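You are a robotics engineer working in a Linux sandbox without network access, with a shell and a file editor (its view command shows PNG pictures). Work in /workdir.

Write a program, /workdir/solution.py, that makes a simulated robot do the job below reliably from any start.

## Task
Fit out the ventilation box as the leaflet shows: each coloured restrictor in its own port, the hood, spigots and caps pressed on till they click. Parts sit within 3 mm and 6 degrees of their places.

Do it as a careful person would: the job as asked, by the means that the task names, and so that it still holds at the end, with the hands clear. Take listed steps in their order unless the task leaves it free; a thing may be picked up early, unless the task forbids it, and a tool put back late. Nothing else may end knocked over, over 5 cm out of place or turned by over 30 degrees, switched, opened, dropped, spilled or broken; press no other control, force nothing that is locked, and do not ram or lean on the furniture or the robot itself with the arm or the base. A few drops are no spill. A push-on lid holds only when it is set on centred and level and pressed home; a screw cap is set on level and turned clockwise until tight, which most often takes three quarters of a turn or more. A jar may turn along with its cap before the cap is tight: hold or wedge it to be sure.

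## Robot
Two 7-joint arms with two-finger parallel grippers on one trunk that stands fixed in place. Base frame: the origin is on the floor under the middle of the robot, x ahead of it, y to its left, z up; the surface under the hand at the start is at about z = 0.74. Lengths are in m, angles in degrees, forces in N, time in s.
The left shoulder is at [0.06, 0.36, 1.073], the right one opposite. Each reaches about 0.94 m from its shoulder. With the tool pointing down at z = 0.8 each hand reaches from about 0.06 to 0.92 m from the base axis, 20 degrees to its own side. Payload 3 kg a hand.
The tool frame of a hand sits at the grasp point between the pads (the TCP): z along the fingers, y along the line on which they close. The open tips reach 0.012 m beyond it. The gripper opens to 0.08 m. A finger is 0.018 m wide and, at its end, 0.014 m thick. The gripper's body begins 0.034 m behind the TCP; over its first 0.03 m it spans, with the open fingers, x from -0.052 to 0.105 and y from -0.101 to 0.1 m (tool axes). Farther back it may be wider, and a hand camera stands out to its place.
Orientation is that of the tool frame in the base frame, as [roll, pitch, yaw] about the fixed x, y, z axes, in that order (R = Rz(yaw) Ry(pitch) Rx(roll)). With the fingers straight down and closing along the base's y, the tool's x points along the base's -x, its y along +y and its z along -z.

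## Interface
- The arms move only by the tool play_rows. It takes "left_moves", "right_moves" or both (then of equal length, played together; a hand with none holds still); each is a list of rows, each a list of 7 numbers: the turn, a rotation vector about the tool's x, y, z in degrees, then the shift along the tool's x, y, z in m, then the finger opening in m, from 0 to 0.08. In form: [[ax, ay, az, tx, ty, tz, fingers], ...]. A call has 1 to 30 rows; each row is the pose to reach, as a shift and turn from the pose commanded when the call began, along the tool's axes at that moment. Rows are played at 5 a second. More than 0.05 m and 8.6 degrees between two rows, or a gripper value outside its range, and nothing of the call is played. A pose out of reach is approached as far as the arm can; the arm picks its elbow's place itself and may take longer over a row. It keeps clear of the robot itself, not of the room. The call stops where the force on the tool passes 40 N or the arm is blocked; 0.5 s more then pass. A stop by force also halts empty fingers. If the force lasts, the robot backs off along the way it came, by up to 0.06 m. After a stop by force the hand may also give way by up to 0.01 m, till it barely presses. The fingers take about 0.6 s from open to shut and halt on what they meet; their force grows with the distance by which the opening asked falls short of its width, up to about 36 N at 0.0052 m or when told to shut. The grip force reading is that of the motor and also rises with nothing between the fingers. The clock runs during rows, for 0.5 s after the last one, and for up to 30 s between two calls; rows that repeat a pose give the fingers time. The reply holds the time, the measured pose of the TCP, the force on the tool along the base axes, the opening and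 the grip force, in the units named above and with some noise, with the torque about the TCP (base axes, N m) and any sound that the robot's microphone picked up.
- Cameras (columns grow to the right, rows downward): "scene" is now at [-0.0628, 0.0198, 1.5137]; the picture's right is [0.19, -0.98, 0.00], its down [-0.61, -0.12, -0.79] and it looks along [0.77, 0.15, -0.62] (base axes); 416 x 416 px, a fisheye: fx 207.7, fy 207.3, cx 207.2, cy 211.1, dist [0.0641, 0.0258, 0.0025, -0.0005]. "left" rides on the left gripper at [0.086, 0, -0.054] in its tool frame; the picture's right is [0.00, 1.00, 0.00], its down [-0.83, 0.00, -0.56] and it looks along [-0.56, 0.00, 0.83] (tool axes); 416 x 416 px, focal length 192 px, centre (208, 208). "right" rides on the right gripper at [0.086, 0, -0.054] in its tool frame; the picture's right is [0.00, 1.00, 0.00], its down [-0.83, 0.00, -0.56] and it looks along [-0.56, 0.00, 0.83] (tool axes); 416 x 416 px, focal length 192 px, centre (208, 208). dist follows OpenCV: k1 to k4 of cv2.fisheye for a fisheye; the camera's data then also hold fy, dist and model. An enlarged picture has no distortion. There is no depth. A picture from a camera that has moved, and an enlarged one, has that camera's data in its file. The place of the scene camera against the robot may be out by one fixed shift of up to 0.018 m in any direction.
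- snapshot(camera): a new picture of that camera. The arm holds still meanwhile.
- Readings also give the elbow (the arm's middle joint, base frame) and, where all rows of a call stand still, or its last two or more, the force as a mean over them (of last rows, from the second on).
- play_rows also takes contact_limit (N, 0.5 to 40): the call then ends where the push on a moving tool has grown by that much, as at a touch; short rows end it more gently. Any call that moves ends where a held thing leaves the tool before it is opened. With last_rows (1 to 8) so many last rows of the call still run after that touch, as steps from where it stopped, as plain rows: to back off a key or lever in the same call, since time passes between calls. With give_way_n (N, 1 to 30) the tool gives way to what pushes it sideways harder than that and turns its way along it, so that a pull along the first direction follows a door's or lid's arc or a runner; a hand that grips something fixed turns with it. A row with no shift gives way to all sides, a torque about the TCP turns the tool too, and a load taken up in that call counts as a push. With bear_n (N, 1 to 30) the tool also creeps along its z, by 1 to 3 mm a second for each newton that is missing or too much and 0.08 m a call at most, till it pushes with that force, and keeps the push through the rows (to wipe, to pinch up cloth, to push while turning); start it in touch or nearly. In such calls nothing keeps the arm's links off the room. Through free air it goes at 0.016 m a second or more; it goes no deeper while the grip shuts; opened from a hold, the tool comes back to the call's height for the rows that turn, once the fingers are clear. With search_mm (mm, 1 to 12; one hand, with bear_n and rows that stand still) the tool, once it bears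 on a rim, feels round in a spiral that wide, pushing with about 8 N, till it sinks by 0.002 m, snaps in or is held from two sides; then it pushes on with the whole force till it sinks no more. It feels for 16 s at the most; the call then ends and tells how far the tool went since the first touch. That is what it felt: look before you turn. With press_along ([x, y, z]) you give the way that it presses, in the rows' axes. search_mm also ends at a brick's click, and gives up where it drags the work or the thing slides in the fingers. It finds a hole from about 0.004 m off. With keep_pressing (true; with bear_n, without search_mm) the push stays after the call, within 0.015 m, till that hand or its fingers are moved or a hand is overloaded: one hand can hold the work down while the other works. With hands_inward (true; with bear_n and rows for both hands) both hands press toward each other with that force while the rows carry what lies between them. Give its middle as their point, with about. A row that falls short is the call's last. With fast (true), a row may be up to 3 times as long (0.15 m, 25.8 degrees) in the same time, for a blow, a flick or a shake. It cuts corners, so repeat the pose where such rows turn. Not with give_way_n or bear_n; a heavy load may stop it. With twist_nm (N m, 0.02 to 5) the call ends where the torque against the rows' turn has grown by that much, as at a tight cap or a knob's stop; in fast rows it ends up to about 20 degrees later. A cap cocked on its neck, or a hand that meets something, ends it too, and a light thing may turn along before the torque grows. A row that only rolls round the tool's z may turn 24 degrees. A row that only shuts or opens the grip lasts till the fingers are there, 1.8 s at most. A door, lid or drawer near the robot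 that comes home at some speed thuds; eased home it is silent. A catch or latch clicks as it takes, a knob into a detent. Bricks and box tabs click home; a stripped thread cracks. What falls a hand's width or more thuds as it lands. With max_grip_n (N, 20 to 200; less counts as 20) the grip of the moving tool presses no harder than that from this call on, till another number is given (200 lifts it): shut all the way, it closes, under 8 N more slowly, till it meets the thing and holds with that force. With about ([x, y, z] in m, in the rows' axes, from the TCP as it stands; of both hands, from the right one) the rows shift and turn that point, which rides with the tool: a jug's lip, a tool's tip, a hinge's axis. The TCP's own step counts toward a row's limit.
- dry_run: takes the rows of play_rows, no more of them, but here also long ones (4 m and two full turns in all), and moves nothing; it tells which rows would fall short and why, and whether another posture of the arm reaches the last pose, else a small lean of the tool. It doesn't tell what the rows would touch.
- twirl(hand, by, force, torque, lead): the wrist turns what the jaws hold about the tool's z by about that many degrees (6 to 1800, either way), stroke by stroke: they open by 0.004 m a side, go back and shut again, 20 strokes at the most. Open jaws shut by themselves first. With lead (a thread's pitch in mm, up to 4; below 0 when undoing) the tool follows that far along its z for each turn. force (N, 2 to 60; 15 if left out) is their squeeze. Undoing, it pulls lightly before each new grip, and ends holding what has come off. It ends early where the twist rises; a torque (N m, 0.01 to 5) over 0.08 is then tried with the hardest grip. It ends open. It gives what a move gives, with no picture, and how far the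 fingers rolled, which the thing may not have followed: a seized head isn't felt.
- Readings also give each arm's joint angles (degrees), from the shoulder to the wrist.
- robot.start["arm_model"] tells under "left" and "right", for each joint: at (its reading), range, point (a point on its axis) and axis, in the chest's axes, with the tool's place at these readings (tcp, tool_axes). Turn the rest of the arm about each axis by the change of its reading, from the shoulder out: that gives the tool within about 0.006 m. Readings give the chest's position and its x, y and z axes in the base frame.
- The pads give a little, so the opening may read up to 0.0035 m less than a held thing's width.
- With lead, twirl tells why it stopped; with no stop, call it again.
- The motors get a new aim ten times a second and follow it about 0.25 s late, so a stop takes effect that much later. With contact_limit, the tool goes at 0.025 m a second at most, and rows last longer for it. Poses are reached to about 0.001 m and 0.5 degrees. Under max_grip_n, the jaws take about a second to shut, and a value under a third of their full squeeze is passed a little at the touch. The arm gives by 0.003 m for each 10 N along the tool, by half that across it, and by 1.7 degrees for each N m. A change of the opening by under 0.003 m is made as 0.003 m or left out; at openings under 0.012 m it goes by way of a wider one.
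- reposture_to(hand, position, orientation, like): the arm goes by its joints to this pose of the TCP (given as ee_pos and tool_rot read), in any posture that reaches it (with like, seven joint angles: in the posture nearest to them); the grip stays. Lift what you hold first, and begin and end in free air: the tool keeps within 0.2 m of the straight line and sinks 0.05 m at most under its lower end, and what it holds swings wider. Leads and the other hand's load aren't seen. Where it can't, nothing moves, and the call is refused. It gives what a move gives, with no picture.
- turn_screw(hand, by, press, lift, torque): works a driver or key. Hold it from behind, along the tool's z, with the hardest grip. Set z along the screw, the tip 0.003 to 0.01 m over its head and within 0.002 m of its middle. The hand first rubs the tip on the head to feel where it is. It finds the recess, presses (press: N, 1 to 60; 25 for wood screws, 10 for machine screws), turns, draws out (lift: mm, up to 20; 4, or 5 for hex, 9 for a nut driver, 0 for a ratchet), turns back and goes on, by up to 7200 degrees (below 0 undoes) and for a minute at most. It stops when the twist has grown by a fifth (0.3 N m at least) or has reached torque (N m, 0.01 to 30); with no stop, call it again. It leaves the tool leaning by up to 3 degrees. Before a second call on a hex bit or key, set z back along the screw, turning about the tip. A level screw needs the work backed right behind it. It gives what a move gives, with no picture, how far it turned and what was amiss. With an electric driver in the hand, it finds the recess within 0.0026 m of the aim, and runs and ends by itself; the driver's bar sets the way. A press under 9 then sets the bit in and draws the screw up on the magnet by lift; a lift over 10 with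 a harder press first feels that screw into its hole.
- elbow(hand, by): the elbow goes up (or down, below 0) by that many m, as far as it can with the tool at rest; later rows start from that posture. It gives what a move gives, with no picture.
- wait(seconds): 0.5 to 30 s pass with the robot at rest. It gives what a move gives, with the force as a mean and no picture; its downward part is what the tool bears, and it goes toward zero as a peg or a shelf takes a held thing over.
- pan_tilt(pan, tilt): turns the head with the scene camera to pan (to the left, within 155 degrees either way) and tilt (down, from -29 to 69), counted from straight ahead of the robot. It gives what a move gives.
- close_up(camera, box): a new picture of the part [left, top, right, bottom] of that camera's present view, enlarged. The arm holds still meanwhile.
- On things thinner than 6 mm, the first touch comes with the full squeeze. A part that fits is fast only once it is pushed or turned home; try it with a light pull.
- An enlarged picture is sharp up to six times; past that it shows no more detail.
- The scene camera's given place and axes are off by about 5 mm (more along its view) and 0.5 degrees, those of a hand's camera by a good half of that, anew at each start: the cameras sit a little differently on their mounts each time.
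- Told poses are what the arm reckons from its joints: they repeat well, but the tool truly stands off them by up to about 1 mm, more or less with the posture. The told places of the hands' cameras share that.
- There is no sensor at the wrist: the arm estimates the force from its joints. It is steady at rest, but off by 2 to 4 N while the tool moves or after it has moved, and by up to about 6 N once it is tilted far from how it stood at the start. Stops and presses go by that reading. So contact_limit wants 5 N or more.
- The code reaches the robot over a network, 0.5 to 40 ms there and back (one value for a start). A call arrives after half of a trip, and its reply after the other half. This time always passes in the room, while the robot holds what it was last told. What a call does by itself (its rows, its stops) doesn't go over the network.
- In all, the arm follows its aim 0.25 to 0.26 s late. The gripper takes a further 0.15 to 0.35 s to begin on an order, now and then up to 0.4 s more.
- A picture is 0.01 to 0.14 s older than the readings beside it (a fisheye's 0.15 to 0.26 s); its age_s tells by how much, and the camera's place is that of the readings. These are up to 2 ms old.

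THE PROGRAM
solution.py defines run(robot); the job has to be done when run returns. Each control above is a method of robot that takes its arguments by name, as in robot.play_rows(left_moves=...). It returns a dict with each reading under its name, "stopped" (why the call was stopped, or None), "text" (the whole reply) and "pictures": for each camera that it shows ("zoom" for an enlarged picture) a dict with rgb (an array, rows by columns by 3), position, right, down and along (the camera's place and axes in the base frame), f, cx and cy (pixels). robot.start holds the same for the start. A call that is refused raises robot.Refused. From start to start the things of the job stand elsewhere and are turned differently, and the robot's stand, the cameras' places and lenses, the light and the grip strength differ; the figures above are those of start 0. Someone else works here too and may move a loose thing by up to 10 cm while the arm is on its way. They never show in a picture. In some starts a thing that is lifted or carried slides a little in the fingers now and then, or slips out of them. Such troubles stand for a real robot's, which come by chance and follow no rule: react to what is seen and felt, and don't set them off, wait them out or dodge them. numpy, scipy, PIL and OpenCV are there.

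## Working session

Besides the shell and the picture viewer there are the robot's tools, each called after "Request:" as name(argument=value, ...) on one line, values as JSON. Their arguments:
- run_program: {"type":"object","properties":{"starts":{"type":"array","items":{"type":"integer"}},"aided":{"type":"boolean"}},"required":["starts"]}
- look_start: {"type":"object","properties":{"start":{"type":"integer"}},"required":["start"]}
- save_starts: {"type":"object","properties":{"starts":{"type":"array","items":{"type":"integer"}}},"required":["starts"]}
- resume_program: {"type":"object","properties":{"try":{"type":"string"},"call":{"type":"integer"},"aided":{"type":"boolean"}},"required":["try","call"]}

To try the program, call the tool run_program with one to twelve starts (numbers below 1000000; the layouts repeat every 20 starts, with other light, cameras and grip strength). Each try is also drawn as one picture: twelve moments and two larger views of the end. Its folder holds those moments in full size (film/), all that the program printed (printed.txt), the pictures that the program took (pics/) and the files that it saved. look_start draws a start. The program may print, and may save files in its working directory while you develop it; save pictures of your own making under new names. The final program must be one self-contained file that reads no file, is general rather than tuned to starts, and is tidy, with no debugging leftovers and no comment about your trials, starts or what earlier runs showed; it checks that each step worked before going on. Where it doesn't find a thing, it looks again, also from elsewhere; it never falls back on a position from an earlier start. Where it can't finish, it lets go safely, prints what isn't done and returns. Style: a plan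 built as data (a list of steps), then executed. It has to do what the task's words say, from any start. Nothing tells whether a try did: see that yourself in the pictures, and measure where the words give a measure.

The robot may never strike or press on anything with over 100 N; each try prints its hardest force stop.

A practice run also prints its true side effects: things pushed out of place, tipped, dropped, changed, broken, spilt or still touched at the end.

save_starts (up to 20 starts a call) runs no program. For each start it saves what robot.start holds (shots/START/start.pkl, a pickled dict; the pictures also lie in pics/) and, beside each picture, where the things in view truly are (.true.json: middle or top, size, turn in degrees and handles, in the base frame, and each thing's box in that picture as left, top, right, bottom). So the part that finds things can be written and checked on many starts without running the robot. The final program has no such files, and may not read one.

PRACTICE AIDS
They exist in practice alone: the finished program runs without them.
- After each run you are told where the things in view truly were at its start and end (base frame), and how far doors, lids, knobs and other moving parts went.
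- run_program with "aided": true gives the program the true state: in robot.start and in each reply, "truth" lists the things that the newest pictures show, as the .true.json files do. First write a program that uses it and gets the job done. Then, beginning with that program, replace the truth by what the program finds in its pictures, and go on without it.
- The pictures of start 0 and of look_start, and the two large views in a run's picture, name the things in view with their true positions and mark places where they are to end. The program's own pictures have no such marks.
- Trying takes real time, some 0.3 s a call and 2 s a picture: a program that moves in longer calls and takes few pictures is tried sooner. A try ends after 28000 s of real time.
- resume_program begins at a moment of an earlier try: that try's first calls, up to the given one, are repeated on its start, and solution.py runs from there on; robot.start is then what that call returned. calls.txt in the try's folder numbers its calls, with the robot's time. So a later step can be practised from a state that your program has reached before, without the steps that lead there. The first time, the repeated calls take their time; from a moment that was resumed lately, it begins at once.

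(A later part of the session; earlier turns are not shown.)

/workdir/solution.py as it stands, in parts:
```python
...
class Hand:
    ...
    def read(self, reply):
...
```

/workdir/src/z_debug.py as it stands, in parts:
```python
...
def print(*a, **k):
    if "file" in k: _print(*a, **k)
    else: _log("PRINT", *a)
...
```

Request:
resume_program(try="047_start254", call=480, aided=true)

```text
start 254: the program ran to its end; ended at 659 s after 9 calls; force stops 0; side effects: none; picture: runs/058_start254/film.png
truly, at the start (base frame, m): air distribution housing middle [0.678, -0.025, 0.793], turned -88.0 degrees; pleated filter middle [0.666, 0.225, 0.785], turned -88.0 degrees; green flow restrictor middle [0.527, 0.026, 0.76], turned -88.0 degrees; yellow flow restrictor middle [0.541, -0.173, 0.76], turned -90.0 degrees; red flow restrictor middle [0.618, 0.371, 0.76], turned -78.0 degrees; yellow flow restrictor middle [0.489, -0.07, 0.76], turned -95.0 degrees; blue duct seal middle [0.632, -0.346, 0.754], turned -88.0 degrees; blue duct seal middle [0.635, -0.431, 0.754], turned -88.0 degrees; blue duct seal middle [0.722, -0.343, 0.754], turned -88.0 degrees; blue duct seal middle [0.749, -0.453, 0.754], turned -111.0 degrees; orange filter hood middle [0.616, 0.272, 0.759], turned -92.0 degrees; black duct spigot middle [0.54, -0.264, 0.774], turned -88.0 degrees; black duct spigot middle [0.542, -0.349, 0.774], turned -88.0 degrees; black duct spigot middle [0.545, -0.434, 0.774], turned -88.0 degrees; black duct spigot middle [0.683, -0.265, 0.774], turned 161.0 degrees; white blanking cap middle [0.502, 0.198, 0.757], turned 179.0 degrees
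truly, at the end (base frame, m): air distribution housing middle [0.678, -0.025, 0.793], turned -88.0 degrees; pleated filter middle [0.675, 0.082, 0.809], turned -88.0 degrees; green flow restrictor middle [0.721, 0.012, 0.84], turned -88.0 degrees; yellow flow restrictor middle [0.726, -0.158, 0.84], turned -89.0 degrees; red flow restrictor middle [0.633, 0.009, 0.84], turned -89.0 degrees; yellow flow restrictor middle [0.635, -0.076, 0.84], turned -87.0 degrees; blue duct seal middle [0.727, -0.158, 0.848], turned -72.0 degrees; blue duct seal middle [0.635, -0.075, 0.848], turned -54.0 degrees; blue duct seal middle [0.722, 0.013, 0.848], turned -13.0 degrees; blue duct seal middle [0.633, 0.009, 0.848], turned -73.0 degrees; orange filter hood middle [0.675, 0.082, 0.84], turned -88.0 degrees; black duct spigot middle [0.721, 0.012, 0.854], turned -73.0 degrees; black duct spigot middle [0.726, -0.158, 0.854], turned -73.0 degrees; black duct spigot middle [0.636, -0.076, 0.854], turned -54.0 degrees; black duct spigot middle [0.633, 0.009, 0.854], turned -155.0 degrees; white blanking cap middle [0.638, -0.161, 0.837], turned -175.0 degrees
cap@spare 2 0.9 z8.0 t0; fil@slot 0.7 z-20.0 t0 y0; gre@lounge 0.5 z11.0 t0 y0; hoo@slot 0.7 z11.0 t0 y0; red@study 0.6 z11.0 t0 y-1; sea@bed 1 0.5 z19.0 t0; sea@bed 2 1.7 z19.0 t0; sea@lounge 1.9 z19.0 t0; sea@study 0.6 z19.0 t0; spi@bed 1 0.8 z25.0 t0; spi@bed 2 0.6 z25.0 t0; spi@lounge 0.5 z25.0 t0; spi@study 0.6 z25.0 t0; yel@bed 1 0.8 z11.0 t0 y-1; yel@bed 2 0.9 z11.0 t0 y1
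```

Request:
resume_program(try="047_start255", call=488, aided=true)

```text
start 255: the program ran to its end; ended at 703 s after 9 calls; force stops 0; side effects: none; picture: runs/059_start255/film.png
truly, at the start (base frame, m): air distribution housing middle [0.713, 0.253, 0.793], turned 3.0 degrees; pleated filter middle [0.593, 0.388, 0.785], turned -92.0 degrees; green flow restrictor middle [0.417, -0.043, 0.76], turned -27.0 degrees; yellow flow restrictor middle [0.656, 0.047, 0.76], turned -122.0 degrees; red flow restrictor middle [0.408, 0.212, 0.76], turned -175.0 degrees; yellow flow restrictor middle [0.403, 0.121, 0.76], turned 171.0 degrees; blue duct seal middle [0.611, -0.155, 0.754], turned -95.0 degrees; blue duct seal middle [0.524, -0.284, 0.754], turned 70.0 degrees; blue duct seal middle [0.548, 0.094, 0.754], turned -3.0 degrees; blue duct seal middle [0.623, -0.312, 0.754], turned -39.0 degrees; orange filter hood middle [0.669, 0.441, 0.759], turned 73.0 degrees; black duct spigot middle [0.535, -0.093, 0.774], turned 178.0 degrees; black duct spigot middle [0.434, -0.177, 0.774], turned -92.0 degrees; black duct spigot middle [0.399, -0.309, 0.773], turned 29.0 degrees; black duct spigot middle [0.55, -0.018, 0.774], turned -2.0 degrees; white blanking cap middle [0.525, 0.55, 0.757], turned 132.0 degrees
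truly, at the end (base frame, m): air distribution housing middle [0.701, 0.254, 0.793], turned 2.0 degrees; green flow restrictor middle [0.664, 0.297, 0.84], turned 2.0 degrees; yellow flow restrictor middle [0.753, 0.212, 0.84], turned -179.0 degrees; red flow restrictor middle [0.668, 0.209, 0.84], turned -177.0 degrees; blue duct seal middle [0.664, 0.298, 0.848], turned -64.0 degrees; blue duct seal middle [0.753, 0.213, 0.848], turned 93.0 degrees; blue duct seal middle [0.834, 0.304, 0.848], turned 175.0 degrees; blue duct seal middle [0.667, 0.21, 0.848], turned 2.0 degrees; orange filter hood middle [0.594, 0.25, 0.84], turned 2.0 degrees; black duct spigot middle [0.834, 0.304, 0.854], turned -143.0 degrees; black duct spigot middle [0.752, 0.212, 0.854], turned -44.0 degrees; black duct spigot middle [0.667, 0.209, 0.854], turned -48.0 degrees; black duct spigot middle [0.664, 0.297, 0.854], turned 28.0 degrees; white blanking cap middle [0.749, 0.3, 0.837], turned 121.0 degrees; white blanking cap middle [0.837, 0.216, 0.837], turned -161.0 degrees; brown kitting board middle [0.644, 0.121, 0.752], turned -92.0 degrees
cap@spare 1 0.5 z8.0 t0; cap@spare 2 1.3 z8.0 t0; fil@slot 1.6 z-20.0 t0 y0; gre@lounge 0.5 z11.0 t0 y0; hoo@slot 0.3 z11.0 t0 y0; red@study 0.5 z11.0 t0 y1; sea@bed 1 1.4 z19.0 t0; sea@bed 2 1.3 z19.0 t0; sea@lounge 1.3 z19.0 t0; sea@study 1.3 z19.0 t0; spi@bed 1 1.4 z25.0 t0; spi@bed 2 0.6 z25.0 t0; spi@lounge 0.5 z25.0 t0; spi@study 0.6 z25.0 t0; yel@bed 1 1.9 z11.0 t0 y-2; yel@bed 2 0.5 z11.0 t0 y-1
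```

```bash
cd /workdir && cp dev/final_v2.py solution.py && cmp solution.py runs/047_start255/solution.py && echo "final restored"
```

```text
final restored
```

```bash
cd /workdir && cmp solution.py runs/047_start244/solution.py && python -c "import solution" && echo "solution.py is the version of the last 12 tries" && tail -12 solution.py && cat runs/047_*/printed.txt | grep -c slipped; cat runs/047_*/printed.txt | grep -c "did not close\|met something"
```

```text
solution.py is the version of the last 12 tries


def run(robot):
    job = Job(robot)
    plan = [("find the things", job.survey),
            ("bring the housing within reach", job.bring_nearer),
            *((f"{step.kind.name} at {step.place}", partial(job.carry_out, step)) for step in STEPS)]
    while plan and job.attempt(*plan[0]):
        del plan[0]
    if job.scene.board is not None:
        job.attempt("take the hands away", job.withdraw)
    print("Not done: " + ", ".join(name for name, _ in plan) if plan else "The ventilation box is fitted out.")
4
6
```

```bash
cd /workdir && cmp solution.py dev/final_v2.py && echo same && python3 -c "import ast;ast.parse(open('solution.py').read());print('parses')" && wc -l solution.py && grep -nE "open\(|truth|pickle|np\.load|imread|imwrite" solution.py | head
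```

```text
same
parses
1619 solution.py
```

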